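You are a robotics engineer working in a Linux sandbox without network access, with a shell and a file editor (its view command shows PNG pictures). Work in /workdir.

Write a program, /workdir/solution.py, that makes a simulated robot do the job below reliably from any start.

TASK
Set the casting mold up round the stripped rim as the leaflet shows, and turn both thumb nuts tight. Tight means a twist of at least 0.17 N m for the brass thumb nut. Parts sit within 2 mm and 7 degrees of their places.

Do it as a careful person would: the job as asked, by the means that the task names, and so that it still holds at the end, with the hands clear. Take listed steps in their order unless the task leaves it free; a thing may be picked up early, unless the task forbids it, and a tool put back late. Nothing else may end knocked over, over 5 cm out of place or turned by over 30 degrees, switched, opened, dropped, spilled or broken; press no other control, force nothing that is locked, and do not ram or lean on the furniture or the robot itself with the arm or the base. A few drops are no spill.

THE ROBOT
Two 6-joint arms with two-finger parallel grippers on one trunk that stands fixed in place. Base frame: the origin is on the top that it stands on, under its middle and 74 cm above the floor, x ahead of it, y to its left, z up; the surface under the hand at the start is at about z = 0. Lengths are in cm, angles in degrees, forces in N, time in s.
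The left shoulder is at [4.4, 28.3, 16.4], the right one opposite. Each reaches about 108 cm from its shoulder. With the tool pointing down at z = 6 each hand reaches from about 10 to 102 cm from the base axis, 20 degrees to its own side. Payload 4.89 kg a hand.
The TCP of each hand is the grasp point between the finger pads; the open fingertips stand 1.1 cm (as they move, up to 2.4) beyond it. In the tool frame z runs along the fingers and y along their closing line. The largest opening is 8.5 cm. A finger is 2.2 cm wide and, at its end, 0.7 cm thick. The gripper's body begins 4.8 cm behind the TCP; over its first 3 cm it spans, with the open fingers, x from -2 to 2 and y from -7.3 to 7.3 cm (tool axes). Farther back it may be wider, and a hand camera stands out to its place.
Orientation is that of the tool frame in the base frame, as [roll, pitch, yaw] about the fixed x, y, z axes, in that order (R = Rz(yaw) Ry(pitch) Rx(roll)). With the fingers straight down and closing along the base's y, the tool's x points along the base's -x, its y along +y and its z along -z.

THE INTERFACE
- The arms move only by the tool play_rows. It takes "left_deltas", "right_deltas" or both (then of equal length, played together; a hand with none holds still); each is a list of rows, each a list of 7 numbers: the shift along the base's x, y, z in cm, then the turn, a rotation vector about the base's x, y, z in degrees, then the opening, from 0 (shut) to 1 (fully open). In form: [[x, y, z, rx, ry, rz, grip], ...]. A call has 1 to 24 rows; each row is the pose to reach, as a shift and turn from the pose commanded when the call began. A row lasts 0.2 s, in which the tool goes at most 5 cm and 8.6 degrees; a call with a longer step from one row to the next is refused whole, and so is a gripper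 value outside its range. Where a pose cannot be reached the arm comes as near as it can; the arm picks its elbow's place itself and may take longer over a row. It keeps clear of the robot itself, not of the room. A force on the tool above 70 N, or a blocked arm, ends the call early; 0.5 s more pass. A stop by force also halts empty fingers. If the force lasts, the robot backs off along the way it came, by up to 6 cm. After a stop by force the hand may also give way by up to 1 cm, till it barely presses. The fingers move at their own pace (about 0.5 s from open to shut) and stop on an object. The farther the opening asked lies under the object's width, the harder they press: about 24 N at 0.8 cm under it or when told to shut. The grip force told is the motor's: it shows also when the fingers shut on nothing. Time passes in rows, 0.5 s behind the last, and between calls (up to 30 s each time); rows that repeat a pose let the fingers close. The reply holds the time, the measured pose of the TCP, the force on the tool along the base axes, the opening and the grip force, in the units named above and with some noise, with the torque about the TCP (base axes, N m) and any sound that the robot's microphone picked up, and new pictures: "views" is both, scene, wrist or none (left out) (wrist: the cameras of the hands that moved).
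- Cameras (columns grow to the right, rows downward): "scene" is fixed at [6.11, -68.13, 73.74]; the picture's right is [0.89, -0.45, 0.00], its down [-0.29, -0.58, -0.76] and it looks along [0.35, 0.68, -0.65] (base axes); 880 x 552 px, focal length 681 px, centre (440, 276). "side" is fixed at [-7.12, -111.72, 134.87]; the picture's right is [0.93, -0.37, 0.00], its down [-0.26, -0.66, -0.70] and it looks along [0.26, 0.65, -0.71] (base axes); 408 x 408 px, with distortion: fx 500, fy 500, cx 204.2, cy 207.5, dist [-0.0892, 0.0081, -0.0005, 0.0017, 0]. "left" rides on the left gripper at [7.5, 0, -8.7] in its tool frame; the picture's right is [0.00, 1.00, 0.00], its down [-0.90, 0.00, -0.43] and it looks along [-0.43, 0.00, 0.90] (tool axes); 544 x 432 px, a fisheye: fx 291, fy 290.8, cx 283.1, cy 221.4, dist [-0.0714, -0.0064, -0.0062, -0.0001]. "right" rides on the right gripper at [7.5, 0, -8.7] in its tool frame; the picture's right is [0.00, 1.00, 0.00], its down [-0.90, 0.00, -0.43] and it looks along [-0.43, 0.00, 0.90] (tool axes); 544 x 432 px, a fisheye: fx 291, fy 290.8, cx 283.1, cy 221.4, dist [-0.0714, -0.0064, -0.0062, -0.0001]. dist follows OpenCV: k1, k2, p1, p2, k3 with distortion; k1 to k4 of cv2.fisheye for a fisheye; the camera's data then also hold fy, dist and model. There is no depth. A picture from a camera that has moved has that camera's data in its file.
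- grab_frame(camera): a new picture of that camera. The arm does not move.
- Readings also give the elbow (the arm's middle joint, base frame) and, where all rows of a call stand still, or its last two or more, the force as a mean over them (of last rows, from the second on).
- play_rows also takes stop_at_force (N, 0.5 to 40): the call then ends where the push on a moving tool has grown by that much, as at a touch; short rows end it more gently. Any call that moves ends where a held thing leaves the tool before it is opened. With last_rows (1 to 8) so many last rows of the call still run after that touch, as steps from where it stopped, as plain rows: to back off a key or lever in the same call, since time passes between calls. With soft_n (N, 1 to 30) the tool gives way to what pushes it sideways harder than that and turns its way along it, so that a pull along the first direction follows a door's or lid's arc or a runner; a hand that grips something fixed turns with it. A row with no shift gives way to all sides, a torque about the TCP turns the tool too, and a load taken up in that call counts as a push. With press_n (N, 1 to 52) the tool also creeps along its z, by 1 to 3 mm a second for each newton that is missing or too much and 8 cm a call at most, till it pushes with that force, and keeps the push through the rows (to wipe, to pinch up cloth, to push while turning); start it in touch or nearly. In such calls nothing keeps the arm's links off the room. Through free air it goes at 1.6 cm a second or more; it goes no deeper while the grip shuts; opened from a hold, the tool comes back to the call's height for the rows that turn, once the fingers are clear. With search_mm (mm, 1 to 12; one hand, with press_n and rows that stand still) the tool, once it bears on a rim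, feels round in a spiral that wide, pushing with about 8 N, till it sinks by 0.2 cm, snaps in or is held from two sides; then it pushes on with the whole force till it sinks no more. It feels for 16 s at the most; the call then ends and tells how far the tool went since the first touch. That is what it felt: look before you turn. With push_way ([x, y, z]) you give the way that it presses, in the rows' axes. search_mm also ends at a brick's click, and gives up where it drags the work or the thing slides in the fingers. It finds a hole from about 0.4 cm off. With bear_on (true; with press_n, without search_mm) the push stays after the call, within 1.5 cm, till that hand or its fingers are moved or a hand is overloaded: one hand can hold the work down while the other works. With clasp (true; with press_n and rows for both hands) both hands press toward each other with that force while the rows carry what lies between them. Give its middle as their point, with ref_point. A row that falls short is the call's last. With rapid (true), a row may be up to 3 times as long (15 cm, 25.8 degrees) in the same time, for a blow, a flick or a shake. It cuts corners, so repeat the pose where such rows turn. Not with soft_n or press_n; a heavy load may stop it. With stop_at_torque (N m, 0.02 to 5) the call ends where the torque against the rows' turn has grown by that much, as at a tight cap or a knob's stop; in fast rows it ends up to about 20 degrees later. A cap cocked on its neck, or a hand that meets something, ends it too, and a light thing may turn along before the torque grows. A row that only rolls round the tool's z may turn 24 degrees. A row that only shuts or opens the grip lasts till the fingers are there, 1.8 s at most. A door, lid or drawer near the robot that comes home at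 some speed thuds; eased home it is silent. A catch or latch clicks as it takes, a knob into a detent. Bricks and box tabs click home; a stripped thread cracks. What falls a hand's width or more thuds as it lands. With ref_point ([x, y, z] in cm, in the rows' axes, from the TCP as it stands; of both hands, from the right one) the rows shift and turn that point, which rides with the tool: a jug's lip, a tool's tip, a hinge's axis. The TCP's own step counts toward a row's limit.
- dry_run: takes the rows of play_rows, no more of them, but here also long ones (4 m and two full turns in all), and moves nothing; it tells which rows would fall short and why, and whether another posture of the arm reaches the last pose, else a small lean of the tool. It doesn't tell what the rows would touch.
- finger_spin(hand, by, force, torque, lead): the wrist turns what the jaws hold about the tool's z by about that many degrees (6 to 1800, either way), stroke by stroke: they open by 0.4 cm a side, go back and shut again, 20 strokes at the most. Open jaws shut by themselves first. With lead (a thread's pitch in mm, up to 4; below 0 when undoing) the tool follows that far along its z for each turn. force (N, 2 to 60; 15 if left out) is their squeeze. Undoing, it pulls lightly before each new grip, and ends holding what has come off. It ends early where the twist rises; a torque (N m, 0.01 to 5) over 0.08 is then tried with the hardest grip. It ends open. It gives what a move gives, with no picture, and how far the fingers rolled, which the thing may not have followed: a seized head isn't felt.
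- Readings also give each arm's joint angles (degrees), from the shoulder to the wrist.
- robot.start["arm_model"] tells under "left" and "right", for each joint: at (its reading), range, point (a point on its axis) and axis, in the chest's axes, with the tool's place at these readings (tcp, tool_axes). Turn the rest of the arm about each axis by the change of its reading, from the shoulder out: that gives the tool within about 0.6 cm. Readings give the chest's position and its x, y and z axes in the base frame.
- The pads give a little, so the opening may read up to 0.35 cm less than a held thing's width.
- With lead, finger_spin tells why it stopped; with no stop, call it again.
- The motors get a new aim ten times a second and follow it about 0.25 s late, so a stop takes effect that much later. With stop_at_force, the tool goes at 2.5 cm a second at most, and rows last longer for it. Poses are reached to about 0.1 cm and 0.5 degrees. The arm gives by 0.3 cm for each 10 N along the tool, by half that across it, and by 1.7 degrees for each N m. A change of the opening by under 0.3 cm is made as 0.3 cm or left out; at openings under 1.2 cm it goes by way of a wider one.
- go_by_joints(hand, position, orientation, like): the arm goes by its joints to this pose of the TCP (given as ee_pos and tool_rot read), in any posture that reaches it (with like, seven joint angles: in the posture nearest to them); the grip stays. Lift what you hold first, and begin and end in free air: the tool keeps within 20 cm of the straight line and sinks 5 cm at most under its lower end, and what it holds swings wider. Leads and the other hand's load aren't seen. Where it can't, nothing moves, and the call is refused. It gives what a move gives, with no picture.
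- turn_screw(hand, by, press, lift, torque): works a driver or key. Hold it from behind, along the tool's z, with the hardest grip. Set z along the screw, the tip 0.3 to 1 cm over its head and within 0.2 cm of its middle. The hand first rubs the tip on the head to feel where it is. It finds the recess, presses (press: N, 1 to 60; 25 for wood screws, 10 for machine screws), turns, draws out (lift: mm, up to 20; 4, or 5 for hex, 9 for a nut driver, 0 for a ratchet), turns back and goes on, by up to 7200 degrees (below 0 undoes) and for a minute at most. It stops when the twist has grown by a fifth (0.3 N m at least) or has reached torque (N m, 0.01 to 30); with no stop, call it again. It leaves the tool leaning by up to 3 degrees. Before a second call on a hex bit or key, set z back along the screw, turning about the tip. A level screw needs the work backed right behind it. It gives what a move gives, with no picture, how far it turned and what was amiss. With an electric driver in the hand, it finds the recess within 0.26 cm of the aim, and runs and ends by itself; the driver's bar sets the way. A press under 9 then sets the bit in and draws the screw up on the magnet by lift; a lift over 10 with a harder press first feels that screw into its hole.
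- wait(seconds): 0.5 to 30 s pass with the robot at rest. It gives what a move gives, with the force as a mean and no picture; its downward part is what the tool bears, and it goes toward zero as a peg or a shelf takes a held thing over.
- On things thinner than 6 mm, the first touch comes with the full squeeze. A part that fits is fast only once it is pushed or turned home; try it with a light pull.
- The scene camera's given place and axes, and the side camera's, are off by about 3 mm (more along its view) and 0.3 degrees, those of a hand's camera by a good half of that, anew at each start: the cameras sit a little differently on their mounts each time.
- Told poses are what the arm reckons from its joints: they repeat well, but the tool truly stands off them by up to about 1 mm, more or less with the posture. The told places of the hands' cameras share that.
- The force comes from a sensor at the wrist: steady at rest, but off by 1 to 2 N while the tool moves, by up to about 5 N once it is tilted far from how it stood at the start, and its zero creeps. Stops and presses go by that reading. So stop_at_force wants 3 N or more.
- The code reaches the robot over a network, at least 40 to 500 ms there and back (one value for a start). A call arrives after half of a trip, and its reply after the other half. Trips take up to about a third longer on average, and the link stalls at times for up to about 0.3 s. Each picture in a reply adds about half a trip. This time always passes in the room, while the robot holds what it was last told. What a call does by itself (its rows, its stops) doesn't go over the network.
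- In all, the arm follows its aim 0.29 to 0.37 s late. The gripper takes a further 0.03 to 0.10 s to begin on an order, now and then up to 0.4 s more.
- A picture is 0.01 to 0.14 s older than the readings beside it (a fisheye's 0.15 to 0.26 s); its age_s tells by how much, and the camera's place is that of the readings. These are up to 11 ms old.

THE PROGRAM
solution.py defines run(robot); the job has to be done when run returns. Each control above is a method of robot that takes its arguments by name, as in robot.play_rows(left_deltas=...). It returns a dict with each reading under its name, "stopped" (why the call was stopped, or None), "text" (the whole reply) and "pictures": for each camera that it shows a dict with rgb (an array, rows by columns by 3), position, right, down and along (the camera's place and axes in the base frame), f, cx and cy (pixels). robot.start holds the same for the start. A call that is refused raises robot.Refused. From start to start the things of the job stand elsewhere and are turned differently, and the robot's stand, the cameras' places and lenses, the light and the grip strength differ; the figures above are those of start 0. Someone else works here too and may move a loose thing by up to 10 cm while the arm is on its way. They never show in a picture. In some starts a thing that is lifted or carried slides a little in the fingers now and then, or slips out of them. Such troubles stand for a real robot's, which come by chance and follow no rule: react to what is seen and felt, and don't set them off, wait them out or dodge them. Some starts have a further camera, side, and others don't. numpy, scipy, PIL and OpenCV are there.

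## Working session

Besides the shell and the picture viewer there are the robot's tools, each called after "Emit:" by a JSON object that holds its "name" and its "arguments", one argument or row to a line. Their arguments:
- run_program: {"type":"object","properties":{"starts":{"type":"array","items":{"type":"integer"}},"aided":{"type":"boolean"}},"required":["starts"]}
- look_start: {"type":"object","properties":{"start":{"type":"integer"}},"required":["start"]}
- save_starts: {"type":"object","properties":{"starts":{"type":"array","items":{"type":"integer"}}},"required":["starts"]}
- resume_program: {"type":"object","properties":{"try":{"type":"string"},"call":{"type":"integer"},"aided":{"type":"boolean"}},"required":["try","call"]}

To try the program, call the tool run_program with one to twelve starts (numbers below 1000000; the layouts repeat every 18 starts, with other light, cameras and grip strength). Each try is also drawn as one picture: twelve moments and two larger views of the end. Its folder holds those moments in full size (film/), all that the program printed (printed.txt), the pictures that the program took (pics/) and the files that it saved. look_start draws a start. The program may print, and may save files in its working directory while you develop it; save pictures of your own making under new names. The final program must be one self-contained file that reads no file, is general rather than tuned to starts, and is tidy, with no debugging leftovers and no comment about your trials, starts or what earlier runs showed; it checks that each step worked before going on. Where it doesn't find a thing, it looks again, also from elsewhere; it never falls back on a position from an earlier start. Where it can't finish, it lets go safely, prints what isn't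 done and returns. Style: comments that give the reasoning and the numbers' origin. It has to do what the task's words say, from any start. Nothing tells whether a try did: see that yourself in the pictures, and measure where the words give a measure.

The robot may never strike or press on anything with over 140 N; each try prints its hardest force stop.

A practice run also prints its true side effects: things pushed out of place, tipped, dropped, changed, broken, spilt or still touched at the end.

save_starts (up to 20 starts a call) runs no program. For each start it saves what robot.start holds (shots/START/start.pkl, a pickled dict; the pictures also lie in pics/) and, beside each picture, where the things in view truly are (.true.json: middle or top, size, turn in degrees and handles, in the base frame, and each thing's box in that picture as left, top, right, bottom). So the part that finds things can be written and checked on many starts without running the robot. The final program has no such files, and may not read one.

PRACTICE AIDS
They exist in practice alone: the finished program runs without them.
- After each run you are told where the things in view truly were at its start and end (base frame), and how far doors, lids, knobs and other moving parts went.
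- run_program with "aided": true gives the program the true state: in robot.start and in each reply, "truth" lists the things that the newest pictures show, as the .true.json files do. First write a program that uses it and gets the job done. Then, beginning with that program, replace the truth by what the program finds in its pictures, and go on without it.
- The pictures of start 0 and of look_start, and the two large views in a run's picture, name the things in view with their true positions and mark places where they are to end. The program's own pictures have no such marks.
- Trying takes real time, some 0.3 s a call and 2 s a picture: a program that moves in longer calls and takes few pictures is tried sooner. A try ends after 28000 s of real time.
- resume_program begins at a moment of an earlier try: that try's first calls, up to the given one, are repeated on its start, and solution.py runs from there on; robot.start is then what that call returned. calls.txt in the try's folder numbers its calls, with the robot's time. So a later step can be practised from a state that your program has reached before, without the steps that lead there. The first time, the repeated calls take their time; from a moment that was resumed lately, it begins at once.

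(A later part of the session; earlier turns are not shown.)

```bash
cd /workdir; cat src/e_bench.py
```

```text
# ---------------------------------------------------------------------------
# What is known of the table, and how it is learned from pictures
# ---------------------------------------------------------------------------

TABLE = 7, 57, -48, 44      # the part of the table that is searched: x from, to, y from, to
FOUND, SURE = 0.5, 0.7      # shares of a thing's edges that must show to take it as found, and to look no further

# The slack of a thing that stands flat where it was measured, or only about there;
# of a part that is more or less down in its seat; and of one that may lean on something.
NEAR = np.array([0.2, 0.2, 0.05, 0.12, 0.12, 1.0])
FLAT = np.array([0.8, 0.8, 0.05, 0.1, 0.1, 10])
SEATED = np.array([0.1, 0.1, 0.2, 2, 2, 1])
FREE = np.array([0.6, 0.6, 0.6, 8, 8, 8])


class Trouble(Exception):
    """A step didn't go as it should; it may be tried again."""


class Fit(typing.NamedTuple):
    merit: float
    share: float
    slack: np.ndarray
    part: Body


def levelled(pose):
    return Pose(pose.t, turn(heading(pose.R[:, 0]) * Z))


def around(point, reach):
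    return point[0] - reach, point[0] + reach, point[1] - reach, point[1] + reach


def walls_in(stand, views):
    """The walls that are seen in the stand's slots."""
    found = []
    for y in STAND_SLOTS:
        walls = [Body(shape, stand.pose @ level(0, y, STAND_FLOOR)) for shape in WALLS]
        for wall in walls:
            fit(views, [wall], [NEAR], [stand], FINE)
        shares = [support(views, wall, [stand]).share for wall in walls]
        log_walls(shares)  # DEBUG
        if max(shares) > FOUND + 0.05:
            found.append(walls[np.argmax(shares)])
    return found


class Bench:
    def __init__(self):
        self.board = self.leaflet = self.base = self.stand = None
        self.sides = []         # the room beyond the board's ends, where other things lie
        self.loose = []         # parts that aren't known to be in place
        self.placed = {}        # for each step that is done, its part's pose in the base's axes
        self.refuted = []       # (shape, point) where a close look showed no such part
        self.stale = True       # the whole table has to be looked over

    def built(self):
        return {step: Body(STEPS[step][0], self.base.pose @ pose) for step, pose in self.placed.items()}

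    def things(self, but=None):
        things = [self.board, self.leaflet, self.base, self.stand, *self.loose, *self.built().values()]
        return [thing for thing in things if thing and thing is not but]

    def floors(self, point):
        """The heights of what lies under a point, or within 0.4 cm of that."""
        rays = unit(at_height(np.vstack([(0, 0), polygon(0, 0, 0.4, 6)]), -100))
        ranges = np.min([thing.entry(point + 100 * Z, rays) for thing in self.things()], 0)
        return {round(max(point[2] + 100 - distance, 0), 1) for distance in ranges}

    def gaps(self, points, but=None):
        """For each point, about how far the nearest thing on the board is, as seen from above."""
        return np.min([solid.distance(thing.pose.inv()(at_height(points[:, :2], thing.pose(solid.middle)[2])), 100)
                       for thing in self.things(but) if thing is not self.board for solid in thing.shape.solids], 0)

    def seat(self, step, height=0.0):
        """A step's part in its place. The pins go with the plate, which has a little play in the base."""
        shape, pose = STEPS[step]
        if shape in ON_PINS:
            pose = self.placed.get(0, STEPS[0][1]) @ pose.shifted(-SLAB_TOP * Z)
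        return Body(shape, self.base.pose @ pose.shifted(height * Z))

    def over_seat(self, step, part):
        """How high the part stands over its seat; infinite if it is beside that, or askew.
        One that has missed its pin or slots is at least 0.6 cm off, one way or another."""
        seat = self.seat(step)
        off = part.middle - seat.middle
        askew = part.pose.tilt if part.shape in ROUND else min(
            np.linalg.norm(turn_vector(twin.pose.R @ seat.pose.R.T))
            for twin in ([part] if part.shape is PLATE else twins(part)))
        return abs(off[2]) if np.hypot(*off[:2]) < 0.25 and askew < 5 else np.inf

    def accept(self, step, part):
        self.loose.remove(part)
        seat = STEPS[step][1]
        measured = levelled(self.base.pose.inv() @ part.pose).at_height(seat.t[2])
        self.placed[step] = measured if part.shape is PLATE else seat

    # --- The base, the stand, the board and the leaflet -------------------------

    def find_fixtures(self, views):
        low = TopView(views, TABLE, BOARD_THICK, 0.2)
        self.board = low.board()
        # Things beyond the board's ends aren't measured; they are given 15 cm of height.
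        ends = self.board.points()[:, 1]
        self.sides = [block(rectangle(10, 80, end, end + way * 40), 0, 15, 5.0)
                      for end, way in ((ends.max() + 2, 1), (ends.min() - 1, -1))]
        top = TopView(views, TABLE, BOARD_THICK + SLAB_TOP, 0.2)
        # The base is alike at both ends; these turns put the cone's end to the right, as the leaflet shows it.
        bases = self.fixtures(views, BASE, top.matches(BASE, range(-180, 0, 4))[:3])
        if not bases:
            raise Trouble("the mold's base is not in sight")
        self.base = bases[0]
        # The stand is nearly square, so it is also tried crosswise, and the walls in its slots decide.
        poses = top.matches(STAND, range(0, 180, 4))[:2]
        poses += top.matches(STAND, [heading(poses[0].R[:, 1])])[:1] if poses else []
        stands = self.fixtures(views, STAND, poses)
        self.stand = max(stands, key=lambda stand: len(walls_in(stand, views)), default=None)
        # The leaflet stands behind the work and faces the robot.
        self.leaflet = next((Body(LEAFLET, pose) for pose in low.matches(LEAFLET, range(-30, 31, 2))
                             if pose.t[0] > self.base.middle[0] + 5), None)

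    def fixtures(self, views, shape, poses):
        """Those of these guesses at a thing on the board that fit, the best first."""
        found = {}
        for pose in poses:
            body = Body(shape, pose.at_height(BOARD_THICK))
            within = [Body(STEPS[step][0], body.pose @ seat) for step, seat in self.placed.items() if shape is BASE]
            fit(views, [body], [FLAT], within)
            found[body] = support(views, body, within).share
        return sorted((body for body in found if found[body] > FOUND), key=found.get, reverse=True)

    def measure(self, views, others, view_slack=FIXED):
        """Measure the base afresh, since it stands loose, and the plate in it while its pins are needed."""
        base, built = Body(BASE, levelled(self.base.pose)), self.built()
        plate = [built.pop(0)] if 0 in built and len(built) < 4 else []
        others = [*built.values(), *others]
        fit(views, [base, *plate], [NEAR, *(NEAR * (0.5, 0.5, 1, 1, 1, 0.7) for _ in plate)], others,
            view_slack=view_slack)
        share = support(views, base, [*plate, *others]).share
        log("  base", views[0].number, show(base.pose), "%.2f" % share)  # DEBUG
        # A part that has fallen onto it may hide much of it.
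        if share < 0.4:
            self.stale = True
            raise Trouble("the base is not where it was")
        self.base = base
        if plate:
            self.placed[0] = levelled(base.pose.inv() @ plate[0].pose).at_height(SLAB_TOP)

    # --- The parts -------------------------------------------------------------------

    def rests(self, part, turns):
        """The part, turned in each of these ways, on each floor under it."""
        floors = self.floors(part.middle)
        return [resting(part.shape, R, part.middle, floor) for R in turns for floor in floors]

    def fitted(self, guess, slack, views):
        """Fit a guess; one that may lean is also tried resting flat. Gives the fits that could be true."""
        shape, others = guess.shape, [thing for thing in self.things() if thing is not self.leaflet]
        part = Body(shape, guess.pose)
        fit(views, [part], [slack], others)
        # Only the pins tell the plate's ends and sides apart, only lip and hub the rim's, only the collar a nut's.
        if shape in (PLATE, RIM, NUT):
            ways = flipped(part, 180 * np.array([0 * Z, X, Y, Z][:4 if shape is PLATE else 2]))
            merits = [support(views, way, others).margin + 3 * way.pose.R[2, 2] for way in ways]
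            log_flip(shape, ways, merits)  # DEBUG
            part = ways[np.argmax(merits)]
        share, colour = support(views, part, others).share, colour_share(views, part, others)
        # It has to rest on something, and be sunk in nothing but the pins and studs that go into it.
        sunk = min(other.distance(part.points(), 0) for other in others) < -0.45
        afloat = clearance([part], others, 0.5) > 0.45
        refuted = any(shape is other and apart(point, part.middle) < 1.5 for other, point in self.refuted)
        # Parts mostly rest flat, and mostly upright; that decides between fits that are about as good.
        merit = share + 0.5 * colour + 0.1 * (slack is not FREE) + 0.03 * (part.pose.tilt < 5)
        log_guess(part, merit, share, colour, sunk + 2 * afloat, slack is not FREE)  # DEBUG
        # White takes on the tint of what is near it, so clear edges may make up for the colour.
        if share > max(FOUND, SURE - 0.6 * colour) and not (sunk or afloat or refuted):
            yield Fit(merit, share, slack, part)
        if slack is FREE:
            rank, twin, off = nearest_rest(part)
            R = swing(twin.pose.R @ KINDS[shape].ups[rank], Z) @ part.pose.R
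            for flat in self.rests(part, [R]) if off < 25 else ():
                yield from self.fitted(flat, FLAT, views)

    def guesses(self, shape, views, area):
        """Groups of guesses with their slack: first upright where the view from above shows the part's
        outline, then in any way where the pictures show its colour."""
        things = self.things()
        if shape not in WALLS:
            top = TopView(views, area, max(shape.size[2], 1.6), 0.2)
            parts = [Body(shape, pose) for pose in top.matches(shape, [0] if shape in ROUND else range(0, 180, 4))]
            alike = [thing for thing in things if thing is self.leaflet or COLOURS.get(thing.shape) is COLOURS[shape]]
            parts = [part for part in parts if all(thing.distance(part.middle[None], 1) > 0.3 for thing in alike)]
            for part in parts[:3]:
                yield self.rests(part, [part.pose.R]), FREE
        silhouettes = Silhouettes(views, shape, things)
        turns = [turn(yaw * Z) @ swing(up, Z) for up in KINDS[shape].ups for yaw in range(0, 360, 30 if up[0] else 360)]
        for blob in silhouettes.blobs(area):
            parts = silhouettes.poses(blob)
            if parts and shape in ROUND:
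                # A small part's outline tells little of how it is turned.
                yield self.rests(parts[0], turns), FLAT
            yield parts, FREE

    def find(self, shape, views, area, hints=(), enough=SURE):
        """Measure a part that is none of the known things: by the hints, else anywhere in the area."""
        fits = []
        for parts, slack in itertools.chain(hints, self.guesses(shape, views, area)):
            fits += [fitted for part in parts for fitted in self.fitted(part, slack, views)]
            if any(fitted.share > enough and fitted.slack is not FREE for fitted in fits):
                break
        log_fits(shape, views, fits)  # DEBUG
        if fits:
            _, _, slack, part = max(fits, key=lambda fitted: fitted.merit)
            fit(views, [part], [slack], self.things(self.leaflet), FINE, view_slack=ARM)
            return part

    def missing(self, shape):
        """How many parts of this shape are neither placed nor known to lie somewhere."""
        return sum(other is shape for other, _ in STEPS) - sum(thing.shape is shape for thing in self.things())

    def find_parts(self, views):
        """Find, to about 0.3 cm, all parts that aren't placed.
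        A small part fits into a big one of its colour, so the big ones go first."""
        self.loose = []
        for wall in walls_in(self.stand, views) if self.stand else ():
            if self.missing(wall.shape):
                self.loose.append(wall)
        for shape in (PLATE, FRAME, *WALLS, *ROUND):
            while self.missing(shape) and (part := self.find(shape, views, TABLE, enough=FOUND + 0.05)):
                self.loose.append(part)
        self.stale = False

    def review(self, views):
        """The pins are short, so a touch can knock a part off them.
        One that is plainly gone from its seat, and seen elsewhere, counts as loose again."""
        for step, part in self.built().items():
            if part.shape not in ON_PINS:
                continue
            pose = self.placed.pop(step)
            gone = support(views, part, self.things()).margin < -15 and colour_share(views, part, self.things()) < 0.3
            moved = gone and self.find(part.shape, views, around(part.middle, 12))
            if moved and self.over_seat(step, moved) > 0.5:
                self.loose.append(moved)
            else:
                self.placed[step] = pose
```

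```bash
cd /workdir; cat src/f_hands.py src/g_holds.py src/z_debug.py
```

```text
# ---------------------------------------------------------------------------
# The hands
# ---------------------------------------------------------------------------

DOWN = np.diag([-1.0, 1.0, -1.0])             # fingers down, camera toward the robot
CAMERA_AT, CAMERA_TILT = np.array([7.5, 0.0, -8.8]), 25.4
NEAREST = 26.0          # nearer to its own first joint, a hand that points down meets its arm
PARKED = 115            # swung so far outward, an arm leaves the whole table to the other
HIGH = 34.0             # the fingers then pass over the leaflet (27 high) and all else on the table


def pointing(yaw, lean=0.0):
    """Fingers down, turned by yaw; a lean above 0 swings the camera's side up."""
    return turn(yaw * Z) @ turn(lean * Y) @ DOWN


def yaw_and_lean(R):
    """Split an orientation into a turn about the vertical and the rotation vector of its lean."""
    lean = swing(-Z, R[:, 2])
    return heading(-(lean.T @ R)[:, 0]), turn_vector(lean)


class Hand:
    def __init__(self, robot, name, readings):
        self.robot, self.name, self.readings = robot, name, readings
        self.side = 1 if name == "left" else -1
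        model = robot.start["arm_model"][name]
        self.pivot = np.array(model["point"][0][:2]) + robot.start["chest position"][:2]
        self.offset = abs((np.array(model["tcp"]) - model["point"][0]) @ model["axis"][1])
        self.mount = None           # the camera's error on its mount, once it is measured
        self.aim = self.pose        # the commanded pose, which rows count from
        self.opening = self.width   # the commanded opening

    def read(self, name):
        return np.array(self.readings[f"{self.name}_{name}"], float)

    @property
    def pose(self):
        return Pose(self.read("ee_pos"), Rotation.from_euler("xyz", self.read("tool_rot"), degrees=True).as_matrix())

    @property
    def width(self):
        return float(self.read("width"))

    def call(self, control, **arguments):
        try:
            reply = getattr(self.robot, control)(**arguments)
        except self.robot.Refused as refusal:
            raise Trouble(f"{control} was refused: {refusal}") from refusal
        if control != "dry_run":
            self.readings.update(reply)
        log_call(self, control, arguments, reply)  # DEBUG
        return reply

    def bearing(self, point):
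        """The heading of the arm when its wrist is over that point."""
        reach = point[:2] - self.pivot
        return heading(reach) + self.side * np.degrees(np.arcsin(min(self.offset / np.linalg.norm(reach), 1)))

    def roll(self, pose):
        """About how far the wrist is rolled at that pose; it ends at 175 degrees either way."""
        return wrap(yaw_and_lean(pose.R)[0] - self.bearing(pose(WRIST_AT)))

    def wrist(self, pose):
        centre = pose(WRIST_AT)
        outward = turn((self.bearing(centre) + self.side * 90) * Z) @ X
        back = self.side * unit(np.cross(outward, pose.R[:, 2]))
        return Body(WRIST, Pose(centre, np.c_[back, outward, np.cross(back, outward)]))

    def distance(self, point):
        return np.linalg.norm(point[:2] - self.pivot)

    def reachable(self, pose):
        """That pose, pushed out of the ring round the arm's foot that the hand can't enter."""
        out = np.append(unit(pose.t[:2] - self.pivot), 0)
        return pose.shifted(out * max(NEAREST - self.distance(pose.t), 0))

    def way(self, start, goal, step):
        """Poses after start on the way to goal, rolling the way round that the wrist can."""
        yaws = [self.roll(p) + self.bearing(p(WRIST_AT)) for p in (start, goal)]
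        leans = [yaw_and_lean(p.R)[1] for p in (start, goal)]
        turning = abs(yaws[1] - yaws[0]) + np.linalg.norm(leans[1] - leans[0])
        length = np.linalg.norm(goal.t - start.t)
        count = int(max(length / step, turning / 8.0)) + 1
        poses = [Pose(start.t + s * (goal.t - start.t),
                      turn(leans[0] + s * (leans[1] - leans[0])) @ pointing(yaws[0] + s * (yaws[1] - yaws[0])))
                 for s in np.arange(1, count) / count]
        return [*(map(self.reachable, poses) if length > 10 else poses), goal]

    def rows(self, poses):
        grip = float(np.clip(self.opening / FULL_OPEN, 0, 1))
        rows = [[*(pose.t - self.aim.t).tolist(), *turn_vector(pose.R @ self.aim.R.T).tolist(), grip] for pose in poses]
        return {f"{self.name}_deltas": rows}

    def reaches(self, *goals):
        if any(abs(self.roll(goal)) > 165 for goal in goals):
            return False
        poses = self.way(self.aim, goals[0], 20)
        return "fall short" not in self.call("dry_run", **self.rows([*poses[:-1][5::6], *goals]))["text"]

    def play(self, poses, picture=False, **options):
        """Follow poses; 22 rows a call keep its turn under 180 degrees. Tells why it ended early, if it did."""
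        for first in range(0, len(poses), 22):
            part = poses[first:first + 22]
            last = picture and first + 22 >= len(poses)
            reply = self.call("play_rows", **self.rows(part), **options, **({"views": "wrist"} if last else {}))
            trouble = reply["stopped"] or ("can't reach" if "out of reach" in reply["text"] else None)
            # A call that ends early leaves the hand commanded to where it is.
            self.aim = self.pose if trouble or "press_n" in options else part[-1]
            if trouble:
                return trouble

    def move(self, *goals, settle=0, picture=False):
        """Move through free air. The arm follows 0.3 s late, so it waits a row at each corner."""
        poses = []
        for start, goal in zip((self.aim, *goals), goals):
            if np.abs(goal.t - start.t).max() > 0.01 or np.abs(goal.R - start.R).max() > 0.001:
                poses += poses[-1:] + self.way(start, goal, 4.2)
        trouble = self.play((poses or [self.aim]) + [goals[-1]] * settle, picture)
        if trouble:
            raise Trouble(f"the {self.name} hand: {trouble}")

    def look(self, *goals):
        """Move and take a picture; it is up to 0.26 s old, so the hand first stands for three rows."""
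        self.move(*goals, settle=3, picture=True)
        view = View(self.readings["pictures"][self.name], self.mount or Pose(), gripper(self.pose, self.width, False))
        log_view(self, view)  # DEBUG
        return view

    def feel(self, *legs, force=4):
        """Move along legs of (goal, cm a row) till something is touched; True if it was."""
        poses = []
        for start, (goal, step) in zip((self.aim, *(goal for goal, _ in legs)), legs):
            poses += self.way(start, goal, step)
        return bool(self.play(poses + poses[-1:], stop_at_force=force))

    def search(self):
        """Feel round for the hole that the held part just missed, and push the part in; True if it was caught.
        A harder push would tip a flat part out of the fingers."""
        return "it sank" in (self.play([self.aim] * 3, press_n=4, search_mm=3) or "")

    def spin(self, torque, **options):
        """Turn what is between the fingers along its thread. Tells the twist that stopped it, or 0."""
        text = self.call("finger_spin", hand=self.name, torque=torque, **options)["text"]
        self.aim, self.opening = self.pose, self.width
        log("  spin", self.readings["fingers rolled"], self.readings["stopped"], show(self.pose), self.width)  # DEBUG
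        slipped = re.search(r"slip, at about ([\d.]+) N m", text)
        return torque if "torque asked for" in text else float(slipped[1]) if slipped else 0

    def set_opening(self, opening):
        self.opening = opening
        self.play([self.aim] * 2)

    def swing_to(self, goal):
        """Swing the arm round its foot, high up, to that angle outward from straight ahead."""
        now = self.side * heading(self.aim.t[:2] - self.pivot)
        angles = self.side * np.linspace(max(now, 0), goal, int(abs(goal - max(now, 0)) / 35) + 2)
        stops = [Pose((*(self.pivot + 46 * turn(a * Z)[:2, 0]), HIGH), pointing(a)) for a in angles]
        if abs(goal - now) > 5:
            self.move(self.aim.at_height(HIGH), *stops)


# ---------------------------------------------------------------------------
# Ways to hold a part
# ---------------------------------------------------------------------------

# How far the hand may lean. With the camera on the lower side, that comes near the table sooner.
LEAN, LEAN_ON_CAMERA = 56, 46


class Hold(typing.NamedTuple):
    drawback: float
    tool: Pose
    width: float
    part: Body          # the part, or a twin of it
    up: np.ndarray      # what of it is to point up when it is put down; None if it goes into the mold


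def opening_for(width, spare=1.0):
    # On their way to an opening under 1.2 the fingers first go wider.
    return float(np.clip(width + spare, 1.3, FULL_OPEN))


def may_lean(R, up):
    return angle(R[:, 2], -up) < LEAN and angle(R[:, 0], up) < 90 + LEAN_ON_CAMERA


def building_holds(part):
    """The holds with which a part goes into the mold."""
    kind = KINDS[part.shape]
    part = min(twins(part), key=lambda twin: round(twin.pose.tilt))
    # A small part on the table beside the board is taken higher up, where the fingers clear the board.
    tips = [(kind.tip + higher, higher / 2) for higher in (0, 0.45)[:1 + (part.shape in ROUND)]]
    reach = fingertip(kind.width - 0.15)
    holds = [Hold(drawback, part.pose @ Pose(Z * (tip + reach), pointing(yaw)), kind.width, part, None)
             for tip, drawback in tips for yaw in kind.yaws]
    return [hold for hold in holds if may_lean(hold.tool.R, Z)]


def turning_holds(part, up):
    """The holds with which a part can be taken as it lies, and put down with its direction up pointing up.

    For a quarter turn the hand leans one way to take it and the other way to put it down.
    """
    holds = []
    for twin, (centre, half, axis) in itertools.product(twins(part), KINDS[part.shape].handles):
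        later, closing = twin.pose.R @ up, twin.pose.R[:, axis]
        if abs(closing @ later) > 0.1:
            continue
        spans = [np.linspace(-h, h, min(int(h / 0.04), 18) + 1) if k != axis else [0] for k, h in enumerate(half)]
        patch = twin.pose(centre + np.array(list(itertools.product(*spans))))
        for lean in (-55, -45, *range(-40, 41, 10), 45, 55):
            fingers = turn(lean * closing) @ unit(np.cross(closing, np.cross(closing, later)))
            ways = [np.c_[np.cross(y, fingers), y, fingers] for y in (closing, -closing)]
            ways = [R for R in ways if may_lean(R, Z) and may_lean(R, later)]
            for drawback, tip in pad_places(twin, patch, half[axis], ways[0], later) if ways else ():
                drawback += (abs(lean) + angle(fingers, -Z)) / 300
                width = 2 * half[axis]
                tcp = tip - fingers * fingertip(width - 0.15)
                holds += [Hold(drawback, Pose(tcp, R), width, twin, up) for R in ways]
    return sorted(holds, key=lambda hold: hold.drawback)


def pad_places(part, patch, half_width, R, later):
    """Good places for the middle of the fingertips on a patch of the part, each with its drawback.

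    The pads should cover much of the patch, near the part's middle, and reach 0.4 past its edge, since the
    part's height is known to 0.1 only. Their corners have to stay 0.12 over what it lies on. Where they reach
    under what will be its underside, it falls that much when let go.
    """
    flat = (patch - patch[0]) @ R
    low, high = flat.min(0), flat.max(0)
    x, z = (grid.ravel() for grid in np.meshgrid(np.linspace(low[0] - 0.9, high[0] + 0.9, 37),
                                                 np.arange(low[2], min(high[2] + 1.2, low[2] + 3.4), 0.06)))
    tips = patch[0] + x[:, None] * R[:, 0] + z[:, None] * R[:, 2]
    over = lambda up: tips @ up - np.abs(up @ R[:, :2]) @ (1.1, half_width + 1.0) - (part.points() @ up).min() - 0.12
    covered = (np.abs(flat[:, 0] - x[:, None]) < 1.05) & (flat[:, 2] < z[:, None] - 0.03)
    weights = covered / (covered.sum(1, keepdims=True) + 1e-9)
    # The length of an even spread of points is the root of 12 times their variance.
    length = np.sqrt(12 * np.abs(weights @ flat ** 2 - (weights @ flat) ** 2).sum(1))
    depth = (covered * (z[:, None] - flat[:, 2])).max(1)
    fall = np.maximum(-over(later), 0)
    drawbacks = (1.5 * fall - np.minimum(length, 1.2) - 2 * np.minimum(depth, 0.4)
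                 + 0.08 * np.linalg.norm(weights @ patch - part.middle, axis=1) + 0.1 * np.maximum(0.3 - over(Z), 0))
    possible = (over(Z) > 0) & (length > 0.3) & (depth > 0.15) & (fall < 0.45)
    best = {}
    for k in sorted(np.flatnonzero(possible), key=lambda k: drawbacks[k]):
        best.setdefault((round(x[k] / 1.5), round(z[k] / 0.5)), (drawbacks[k], tips[k]))
    return list(best.values())


def ways_on(part):
    """Lists of holds, from those that take the part straight to the mold to those that only move it elsewhere."""
    yield building_holds(part)
    for up in KINDS[part.shape].ups:
        yield turning_holds(part, up)




import os, pickle, time, warnings; warnings.simplefilter('ignore', UserWarning)  # DEBUG
LOG = {"n": 0, "calls": 0, "t0": time.process_time(), "last": ""}  # DEBUG
CONFIG = {}  # DEBUG
def log(*a): print(*a, flush=True, file=open("log.txt", "a") if CONFIG.get("file") else None)  # DEBUG
def log_call(hand, control, arguments, reply):  # DEBUG
    if control == "dry_run":  # DEBUG
        if "fall short" in reply["text"]: print("   dry", hand.name, np.round(list(arguments.values())[0][-1], 0), reply["text"][:200].replace("\n", " "), file=open("trace.txt", "a"))  # DEBUG
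        return  # DEBUG
    LOG["calls"] += 1; LOG["clock"] = reply["clock"]; LOG["last"] = " ".join(arguments)  # DEBUG
    with open("trace.txt", "a") as f: print(LOG["calls"], reply["clock"], hand.name, control, {k: (len(v) if "deltas" in k else v) for k, v in arguments.items()}, show(hand.pose), hand.width, hand.read("contact_force"), [l[:300] for l in reply["text"].split("\n") if not l.startswith(("left_", "right_", "left j", "right j", "chest", "truth", "clock"))], file=f)  # DEBUG
def log_view(hand, view):  # DEBUG
    LOG["n"] += 1; view.number = LOG["n"]; m = hand.mount or Pose()  # DEBUG
    pickle.dump(dict(rgb=view.image.astype(np.uint8), told=(view.told.t, view.told.R), mount=(m.t, m.R), hand=hand.name, grippers=[(hand.width, hand.pose.t, hand.pose.R)], truth=hand.readings.get("truth"), focal=view.focal, centre=view.centre, bend=view.bend, clock=LOG["clock"]), open("v%03d.pkl" % LOG["n"], "wb"))  # DEBUG
def show(p):  # DEBUG
    return "(%.2f %.2f %.2f | %.1f %.1f %.1f)" % (*p.t, *Rotation.from_matrix(p.R).as_euler("xyz", degrees=True))  # DEBUG
SHAPES = {k: v for k, v in dict(globals()).items() if isinstance(v, Shape)}  # DEBUG
def shape_name(s): return next((k for k, v in SHAPES.items() if v is s), None)  # DEBUG
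def log_bench(b):  # DEBUG
    log("bench base", show(b.base.pose), "stand", b.stand and show(b.stand.pose), "leaflet", b.leaflet and show(b.leaflet.pose), "board x %.1f" % b.board.points()[:, 0].min())  # DEBUG
    log("  ", "; ".join("%s %.1f %.1f" % (shape_name(p.shape), *p.middle[:2]) + (" t%.0f" % p.pose.tilt) * bool(p.pose.tilt > 5) for p in b.loose))  # DEBUG
    if CONFIG.get("survey only"): raise Stop  # DEBUG
GUESSES = []  # DEBUG
def log_guess(part, *a): GUESSES.append((*a, part))  # DEBUG
def log_fits(shape, views, fits):  # DEBUG
    if len(views) < 5 and not CONFIG.get("quiet"):  # DEBUG
        best = sorted(GUESSES, key=lambda g: -g[0])[:1]  # DEBUG
        log("  find", views[0].number, shape_name(shape), "guesses", len(GUESSES), ["%.2f/%.2f%s t%.0f" % (f.merit, f.share, "free" * (f.slack is FREE), f.part.pose.tilt) for f in sorted(fits, key=lambda f: -f.merit)[:3]] or ["none: %.2f %.2f col %.2f bad %d flat %d" % g[:5] for g in best])  # DEBUG
    if not CONFIG.get("keep"): GUESSES.clear()  # DEBUG
def dump_state(job):  # DEBUG
    b = job.bench; P = lambda p: p and (p.t, p.R); B = lambda x: x and (shape_name(x.shape), P(x.pose))  # DEBUG
    return dict(hand=job.hand.name, hands={h.name: (P(h.mount), P(h.aim), h.opening) for h in (job.hand, job.idle)}, board=b.board and b.board.shape.solids[0].points[:8], leaflet=B(b.leaflet), base=B(b.base), stand=B(b.stand), loose=[B(x) for x in b.loose], placed={k: P(p) for k, p in b.placed.items()}, load=B(job.load), view=LOG["n"], twisted=job.twisted, stale=b.stale, calls=LOG["calls"])  # DEBUG
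def load_bench(b, d):  # DEBUG
    B = lambda x: x and Body(SHAPES[x[0]], Pose(*x[1]))  # DEBUG
    b.board = block(d["board"][:4, :2], -1, BOARD_THICK, 0.5); ends = b.board.points()[:, 1]; b.stale = d.get("stale", False)  # DEBUG
    b.sides = [block(rectangle(10, 80, end, end + way * 40), 0, 15, 5.0) for end, way in ((ends.max() + 2, 1), (ends.min() - 1, -1))]  # DEBUG
    b.leaflet, b.base, b.stand, b.loose = B(d["leaflet"]), B(d["base"]), B(d["stand"]), [B(x) for x in d["loose"]]  # DEBUG
    b.placed = {k: Pose(*p) for k, p in d["placed"].items()} if isinstance(d["placed"], dict) else {k: Pose(*p) for k, (s, p) in enumerate(d["placed"])}  # DEBUG
def load_state(job, d):  # DEBUG
    if job.hand.name != d["hand"]: job.hand, job.idle = job.idle, job.hand  # DEBUG
    for h in (job.hand, job.idle):  # DEBUG
        m, a, h.opening = d["hands"][h.name]; h.mount, h.aim = m and Pose(*m), Pose(*a)  # DEBUG
    load_bench(job.bench, d); job.twisted = d.get("twisted", {})  # DEBUG
    if d["load"]: job.bench.loose.append(Body(SHAPES[d["load"][0]], job.hand.pose @ Pose(*d["load"][1])))  # DEBUG
def log_step(job, step, what):  # DEBUG
    if step >= CONFIG.get("last", 99) or LOG.get("clock", 0) > CONFIG.get("limit", 2600): raise Stop  # DEBUG
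    log("==", step, what, "clock", LOG.get("clock"), "view", LOG["n"], "cpu %.0f" % (time.process_time() - LOG["t0"]))  # DEBUG
    pickle.dump(dump_state(job), open("state_%03d.pkl" % LOG["n"], "wb"))  # DEBUG
def log_start(job):  # DEBUG
    if CONFIG.get("state"): load_state(job, pickle.load(open(CONFIG["state"], "rb")))  # DEBUG
    start = int("".join(c for c in os.getcwd().split("start")[-1] if c.isdigit()) or 0)  # DEBUG
    drops = list(CONFIG.get("drops", {}).get(start, ())); rng = np.random.default_rng(start); line_up = job.line_up  # DEBUG
    def dropping(step, yaw):  # DEBUG
        if step not in drops: return line_up(step, yaw)  # DEBUG
        drops.remove(step); hand = job.hand; grip = hand.opening  # DEBUG
        a, b, c = job.route(job.tool_at(step, yaw).shifted(Z * (KINDS[job.load.shape].entry + 1.2))); hand.move(a)  # DEBUG
        poses = hand.way(a, b, 4.2)[:22]; cut = int(rng.uniform(*CONFIG.get("cut", (0.3, 1.0))) * len(poses)); rows = hand.rows((poses + poses[-1:] * 2)[:cut + 3])  # DEBUG
        for r in rows[hand.name + "_deltas"][cut:]: r[6] = min(1, (job.hold.width + 0.8) / FULL_OPEN)  # DEBUG
        hand.call("play_rows", **rows); hand.aim = hand.pose; log("  INJECTED DROP at", show(hand.pose)); job.hold = job.hold._replace(width=-5)  # DEBUG
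        raise Trouble("dropped on purpose")  # DEBUG
    job.line_up = dropping  # DEBUG
def log_end(job):  # DEBUG
    hand = job.hand  # DEBUG
    for step in (10, 11) if CONFIG.get("undo") and len(job.bench.placed) == 12 else ():  # DEBUG
        at = job.bench.seat(step).pose.t + Z * (0.45 + fingertip(2.4)); grasp = Pose(at, pointing(hand.bearing(at))); hand.opening = 3.4  # DEBUG
        hand.move(*job.route(grasp.shifted(2.5 * Z)), settle=1); hand.feel((grasp, 0.3))  # DEBUG
        def torque(): return np.array([hand.call("wait", seconds=0.5) and hand.read("ft_torque")[2] for _ in range(5)])  # DEBUG
        zero = torque(); log("UNDO zero", zero.round(3)); zero = zero.mean(); hand.set_opening(0)  # DEBUG
        def state():  # DEBUG
            hand.move(hand.aim, settle=1, picture=True); t = hand.readings.get("truth") or []  # DEBUG
            nut = min((x for x in t if "nut" in x["name"]), key=lambda x: apart(np.array(x["centre"]), at), default={}); base = next((x for x in t if "mold base" in x["name"]), {})  # DEBUG
            T = torque(); return "%.1f: T%.3f+-%.3f nut %s base %s" % (wrap(yaw_and_lean(hand.pose.R)[0] - yaw_and_lean(grasp.R)[0]), T.mean() - zero, T.std(), nut.get("yaw"), base.get("yaw"))  # DEBUG
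        log("UNDO", step, "force", hand.read("grip_force"), state())  # DEBUG
        for a in CONFIG["undo"][step - 10]:  # DEBUG
            hand.move(grasp.turned(turn(a * Z), at)); log("UNDO   ", a, state())  # DEBUG
        hand.set_opening(3.6); hand.move(hand.aim.shifted(4 * Z))  # DEBUG
def log_flip(shape, ways, merits):  # DEBUG
    if CONFIG.get("flips"): log("    flip", shape_name(shape), [(int(w.pose.tilt), round(float(w.points()[:, 2].min()), 2), round(float(m), 1)) for w, m in zip(ways, merits)])  # DEBUG
def log_walls(shares):  # DEBUG
    if CONFIG.get("walls"): print("%.2f/%.2f" % tuple(shares), end=" ")  # DEBUG
class Stop(Exception): pass  # DEBUG
whole_run = run  # DEBUG
def run(robot):  # DEBUG
    CONFIG["file"] = 1; globals()["print"] = lambda *a, _p=print, **k: (_p(*a, **k), k or log(*a))  # DEBUG
    try: whole_run(robot)  # DEBUG
    except Stop: print("STOPPED BY DEBUG LIMIT")  # DEBUG
```

```bash
cd /workdir; sed -n 1,250p src/h_job.py
```

```text
# ---------------------------------------------------------------------------
# The job. One hand works at a time; the other is swung out of its way.
# ---------------------------------------------------------------------------

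# From 29 cm up a camera covers about 30 by 60 cm, so these stops show each place three times or more.
SURVEY = (40, 22), (28, 12), (38, 2), (28, -10), (40, -16), (36, -32), (28, -24)
# 0.17 N m is asked. The pads slip on a nut at 0.25 to 0.6, by the gripper's strength, so the first twist can
# always be felt. As the wrist's reading swings by 0.05, the nut is then taken on as far toward the second as it goes.
SNUG, TIGHT = 0.2, 0.4
PITCH = 1.0         # mm, of the M6 studs
TRIES = 14          # looks at one part; each leads to one move with it


class Job:
    def __init__(self, robot):
        readings = dict(robot.start)
        self.hand, self.idle = Hand(robot, "left", readings), Hand(robot, "right", readings)
        self.bench = Bench()
        self.load = None        # the held part, with its pose in the tool's axes
        self.hold = None        # how it was taken
        self.failed = []        # the tool's poses in which taking a part went wrong
        self.twisted = {}       # for each nut that has been turned, whether the wrist felt it go tight

    # --- Moving and looking ------------------------------------------------------

    def room(self, pose, limit, opening, but=None, stretch=1.0, load=None):
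        """The clearance of hand, wrist and load with the tool at that pose."""
        movers = [gripper(pose, opening), self.hand.wrist(pose)]
        movers += [Body(load.shape, pose @ load.pose)] if load else []
        sides = self.bench.sides if angle(pose.R[:, 2], -Z) > 20 else []
        return clearance(movers, self.bench.things(but) + sides, limit, stretch)

    def route(self, goal):
        """Up, across and down, no higher than it takes to pass 1.5 cm clear of everything."""
        hand = self.hand
        if apart(goal.t, hand.aim.t) < 0.5 and np.linalg.norm(turn_vector(goal.R @ hand.aim.R.T)) < 4:
            return (goal,)
        opening = hand.width if self.load else max(hand.width, hand.opening)
        for height in (*np.arange(goal.t[2], HIGH, 1.0), HIGH):
            corners = hand.aim.at_height(max(height, hand.aim.t[2])), goal.at_height(height)
            poses = corners[0], *hand.way(*corners, 2.0)
            if all(self.room(pose, 1.5, opening, load=self.load) >= 1.5 for pose in poses[::-1]):
                break
        return *corners, goal

    def look_from(self, pose):
        """Take a picture from that pose, or from the nearest that is free and in reach."""
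        hand = self.hand
        inward = ((35, 0, 0) - pose.t) * (1, 1, 0)
        for share in (0, 0.1, 0.2, 0.35, 0.5):
            there = hand.reachable(pose.shifted(share * inward))
            while self.bench.base and there.t[2] < HIGH and self.room(there, 2.0, FULL_OPEN) < 2.0:
                there = there.shifted(Z)
            if hand.reaches(there):
                return hand.look(*(self.route(there) if self.bench.base else [there]))
        raise Trouble(f"the {hand.name} hand can't get there to look")

    def look_at(self, body, turned=0):
        """Three pictures from a triangle over the body, so that no edge lies along all lines between them."""
        hand = self.hand
        hand.opening = FULL_OPEN
        roll = np.clip(hand.roll(hand.aim), -100, 100)
        yaw = hand.bearing(body.middle) + roll - np.copysign(turned, roll)
        above = Pose(body.middle, pointing(yaw)).at_height(max(body.points()[:, 2].max() + 7, 11))
        poses = [above @ Pose((x, y, 0)) for x, y in ((0, -7), (-8, 0), (0, 7))]
        if apart(poses[2].t, hand.aim.t) < apart(poses[0].t, hand.aim.t):
            poses.reverse()
        return [self.look_from(pose) for pose in poses]

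    def change_hands(self):
        self.hand.swing_to(PARKED)
        self.hand, self.idle = self.idle, self.hand
        self.hand.swing_to(0)

    # --- Getting to know the table -------------------------------------------------

    def survey(self):
        hand, bench = self.hand, self.bench
        hand.opening = FULL_OPEN
        hand.move(hand.aim.at_height(max(hand.aim.t[2], 29)))
        views = [self.look_from(Pose((x, y, 29), pointing(0))) for x, y in SURVEY]
        bench.find_fixtures(views)
        if not hand.mount:
            self.calibrate()
            for view in views:
                view.pose = view.told @ hand.mount
            bench.find_fixtures(views)
        if CONFIG.get("survey only"): raise Stop  # DEBUG
        bench.find_parts(views)
        log_bench(bench)  # DEBUG

    def calibrate(self):
        """The camera may sit 0.2 cm off its told place. Seen with the hand turned five ways, the base must stay
        where it is, and that tells the error. Each picture is fitted before the next, so none starts far off."""
        hand, bench, views, mount = self.hand, self.bench, [], Pose()
        hand.opening = FULL_OPEN
        base, others = Body(BASE, bench.base.pose), bench.things(bench.base)
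        sight = turn(-(CAMERA_TILT - 5) * Y) @ Z        # a little over the fingers
        for yaw, lean in ((0, 0), (50, 0), (-60, 0), (-90, 25), (-130, -15)):
            R = pointing(hand.side * yaw, lean)
            views.append(self.look_from(Pose(base.pose(3 * Z) - R @ (CAMERA_AT + 22 * sight), R)))
            for view in views:
                view.pose = view.told @ mount
            # The board's height is known, and tells how far the camera sits along its view.
            base.pose = levelled(base.pose).at_height(BOARD_THICK)
            mount = mount @ fit(views, [base], [FLAT * (1, 1, 0.02, 1, 1, 1)], others, WIDE,
                                view_slack=ARM, mount_slack=MOUNT)
        share = support(views, base, others).share
        log("mount", hand.name, show(mount), show(base.pose), "%.2f" % share)  # DEBUG
        if share < FOUND:
            bench.stale = True
            raise Trouble(f"the {hand.name} camera could not be checked on the base")
        hand.mount, bench.base = mount, base

    def candidate(self, step):
        """The loose part to use for a step: of two alike the nearer, which may also be in the other's way."""
        bench, shape = self.bench, STEPS[step][0]
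        if bench.stale or not any(part.shape is shape for part in bench.loose):
            self.survey()
        parts = [part for part in bench.loose if part.shape is shape]
        if not parts:
            bench.refuted = []
            raise Trouble("it is nowhere in sight")
        return min(parts, key=lambda part: apart(part.middle, bench.seat(step).middle))

    def inspect(self, step, part):
        """Look at a part from close by, and follow it if it has rolled on or been moved."""
        bench, shape, misses = self.bench, part.shape, 0
        for _ in range(4):
            if self.hand.distance(part.middle) < NEAREST + 0.5:
                self.change_hands()
            if not self.hand.mount:
                self.calibrate()
            views = self.look_at(part, 70 * misses)
            at_mold = bench.base.distance(part.middle[None] * (1, 1, 0) + Z, 2) < 2
            if at_mold:
                bench.measure(views, bench.loose, ARM)
            seats = [bench.seat(step, height) for height in (0, 0.6) if at_mold]
            bench.loose.remove(part)
            found = bench.find(shape, views, around(part.middle, 12 + shape.size[0] / 2),
                               [(seats, SEATED), ([part], FREE)])
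            # On its side, the rim hardly shows its faces from above; it keeps the way round that it had.
            if found and shape is RIM and 60 < found.pose.tilt < 120 and found.pose.R[:, 2] @ part.pose.R[:, 2] < -0.7:
                found, = flipped(found, [180 * X])
            misses += not found
            if misses == 2:
                break
            bench.loose.append(found or part)
            if found and apart(found.middle, part.middle) < 2.5:
                if at_mold:
                    bench.review(views)
                return found
            part = found or part
        bench.refuted.append((shape, part.middle))
        bench.stale = True
        raise Trouble("it is not where it was seen")

    # --- Picking up and putting down ---------------------------------------------------

    def approach(self, hold):
        """From where the hand comes down: with the fingertips over the part, sliding past the faces to be gripped."""
        closing = hold.tool.R[:, 1]
        up = unit(Z - closing * closing[2])
        lowest = hold.tool(Z * fingertip(hold.width))[2] - np.abs(hold.tool.R[2, :2]) @ (1.1, hold.width / 2 + 1)
        return hold.tool.shifted(up * max(hold.part.points()[:, 2].max() + 0.6 - lowest, 1) / up[2])

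    def usable(self, holds, part, least=0.1):
        """The holds with room for the hand, each with the opening to come with; the roomiest and best first.
        Under the fingertips a quarter of the gap will do."""
        hand, rated = self.hand, []
        for hold in holds[:400]:
            if abs(hand.roll(hold.tool)) > 160:
                continue
            for spare in (1.0, 0.5):
                opening = opening_for(hold.width, spare)
                gap = min(self.room(hold.tool, 0.5, width, part, 4.0) for width in (opening, hold.width))
                if gap > least:
                    break
            else:
                continue
            way = hand.way(hold.tool, self.approach(hold), 1.2)
            if (clearance([gripper(hold.tool, hold.width + 0.5)], [part or hold.part], 0.1) > 0.05
                    and all(self.room(pose, 0.2, opening, part) > least for pose in way)):
                tried = sum(np.linalg.norm(pose(2 * (Y + Z)) - hold.tool(2 * (Y + Z))) < 0.7 for pose in self.failed)
                turning = abs(hand.roll(hold.tool) - hand.roll(hand.aim)) / 4000
                rated.append((hold.drawback - gap - 0.6 * spare + tried + turning, hold, opening))
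            if len(rated) == 24:
                break
        return [rest for _, *rest in sorted(rated, key=lambda entry: entry[0])]

    def first_in_reach(self, holds, part, least=0.1):
        return next(((hold, opening) for hold, opening in self.usable(holds, part, least)[:8]
                     if self.hand.reaches(self.approach(hold), hold.tool)), None)

    def choose_hold(self, part):
        """The hold that gets the part furthest on. In a tight place the fingers may have to brush past things."""
        for least, holds in ((least, holds) for least in (0.1, -0.2) for holds in ways_on(part)):
            if choice := self.first_in_reach(holds, part, least):
                return choice

    def pushes(self, part):
        """Strokes with the shut fingers that take a part into the open, as (from, to), the best first."""
        bench, points, shifts = self.bench, part.points(), []
        along = heading(max(part.pose.R.T, key=lambda axis: np.ptp(points @ (axis * (1, 1, 0)))))
        for yaw in range(0, 360, 30):
            way, ends = turn((along + yaw) * Z) @ X, []
            # A flat side that is pushed aslant goes its own way.
            aslant = yaw % 90 > 0 and part.shape not in ROUND
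            for length in range(1, 15):
                moved = Body(part.shape, part.pose.shifted(length * way + 0.15 * Z))
                if clearance([moved], bench.things(part), 0, 20) < -0.1:
                    break
                # A finger needs 2 cm beside the part.
                free = np.minimum(bench.gaps(moved.points(), part), 2).mean()
                ends.append((0.02 * length + 0.01 * apart(moved.middle, bench.base.middle) + aslant - free, length))
            shifts += [(*min(ends[2:]), way)] if ends[2:] else []
        for _, length, way in sorted(shifts, key=lambda shift: shift[0]):
            R = min((pointing(heading(way) + side) for side in (90, -90)),
                    key=lambda R: abs(self.hand.roll(Pose(part.middle, R))))
            # Pushed low and in line with its middle, it neither tips nor swings round.
            for point in sorted(points, key=lambda p: abs(np.cross(p - part.middle, way)[2]) + p[2] + (p @ way) / 2):
                start = Pose(point - 2 * way + Z * (fingertip(0) - 0.25), R)
                stroke = [start.shifted(s * way) for s in range(length + 2)]
                if (all(clearance([gripper(start.shifted(z * Z), 0)], [part], 0.3) >= 0.3 for z in (0, 2, 4))
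                        and all(self.room(pose, 0.2, 0, part, 2.0) >= 0.2 for pose in stroke)):
                    yield start, stroke[-1]
                    break

    def nudge(self, part):
        """Push a part that can't be taken to where it can; one that leans on something then falls flat."""
        hand = self.hand
        for start, end in self.pushes(part):
            over = start.at_height(part.points()[:, 2].max() + 1 + fingertip(0))
            if hand.reaches(over, start, end):
                log("  nudge", show(start), show(end))  # DEBUG
                hand.opening = 0
                hand.move(*self.route(over), settle=2)
                if not hand.feel((start, 0.3)):
                    hand.feel((end, 0.3))
                part.pose = part.pose.shifted((hand.aim.t - start.t) * (1, 1, 0))
                back = hand.aim.shifted(0.5 * unit(start.t - end.t))
                return hand.move(back, back.at_height(over.t[2]))
        if self.idle.distance(part.middle) > NEAREST + 0.5:
            self.change_hands()
        raise Trouble("the hand can't get at it")

    def pick(self, part, hold, opening):
        hand, approach = self.hand, self.approach(hold)
        self.failed.append(hold.tool)
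        hand.opening = opening
```

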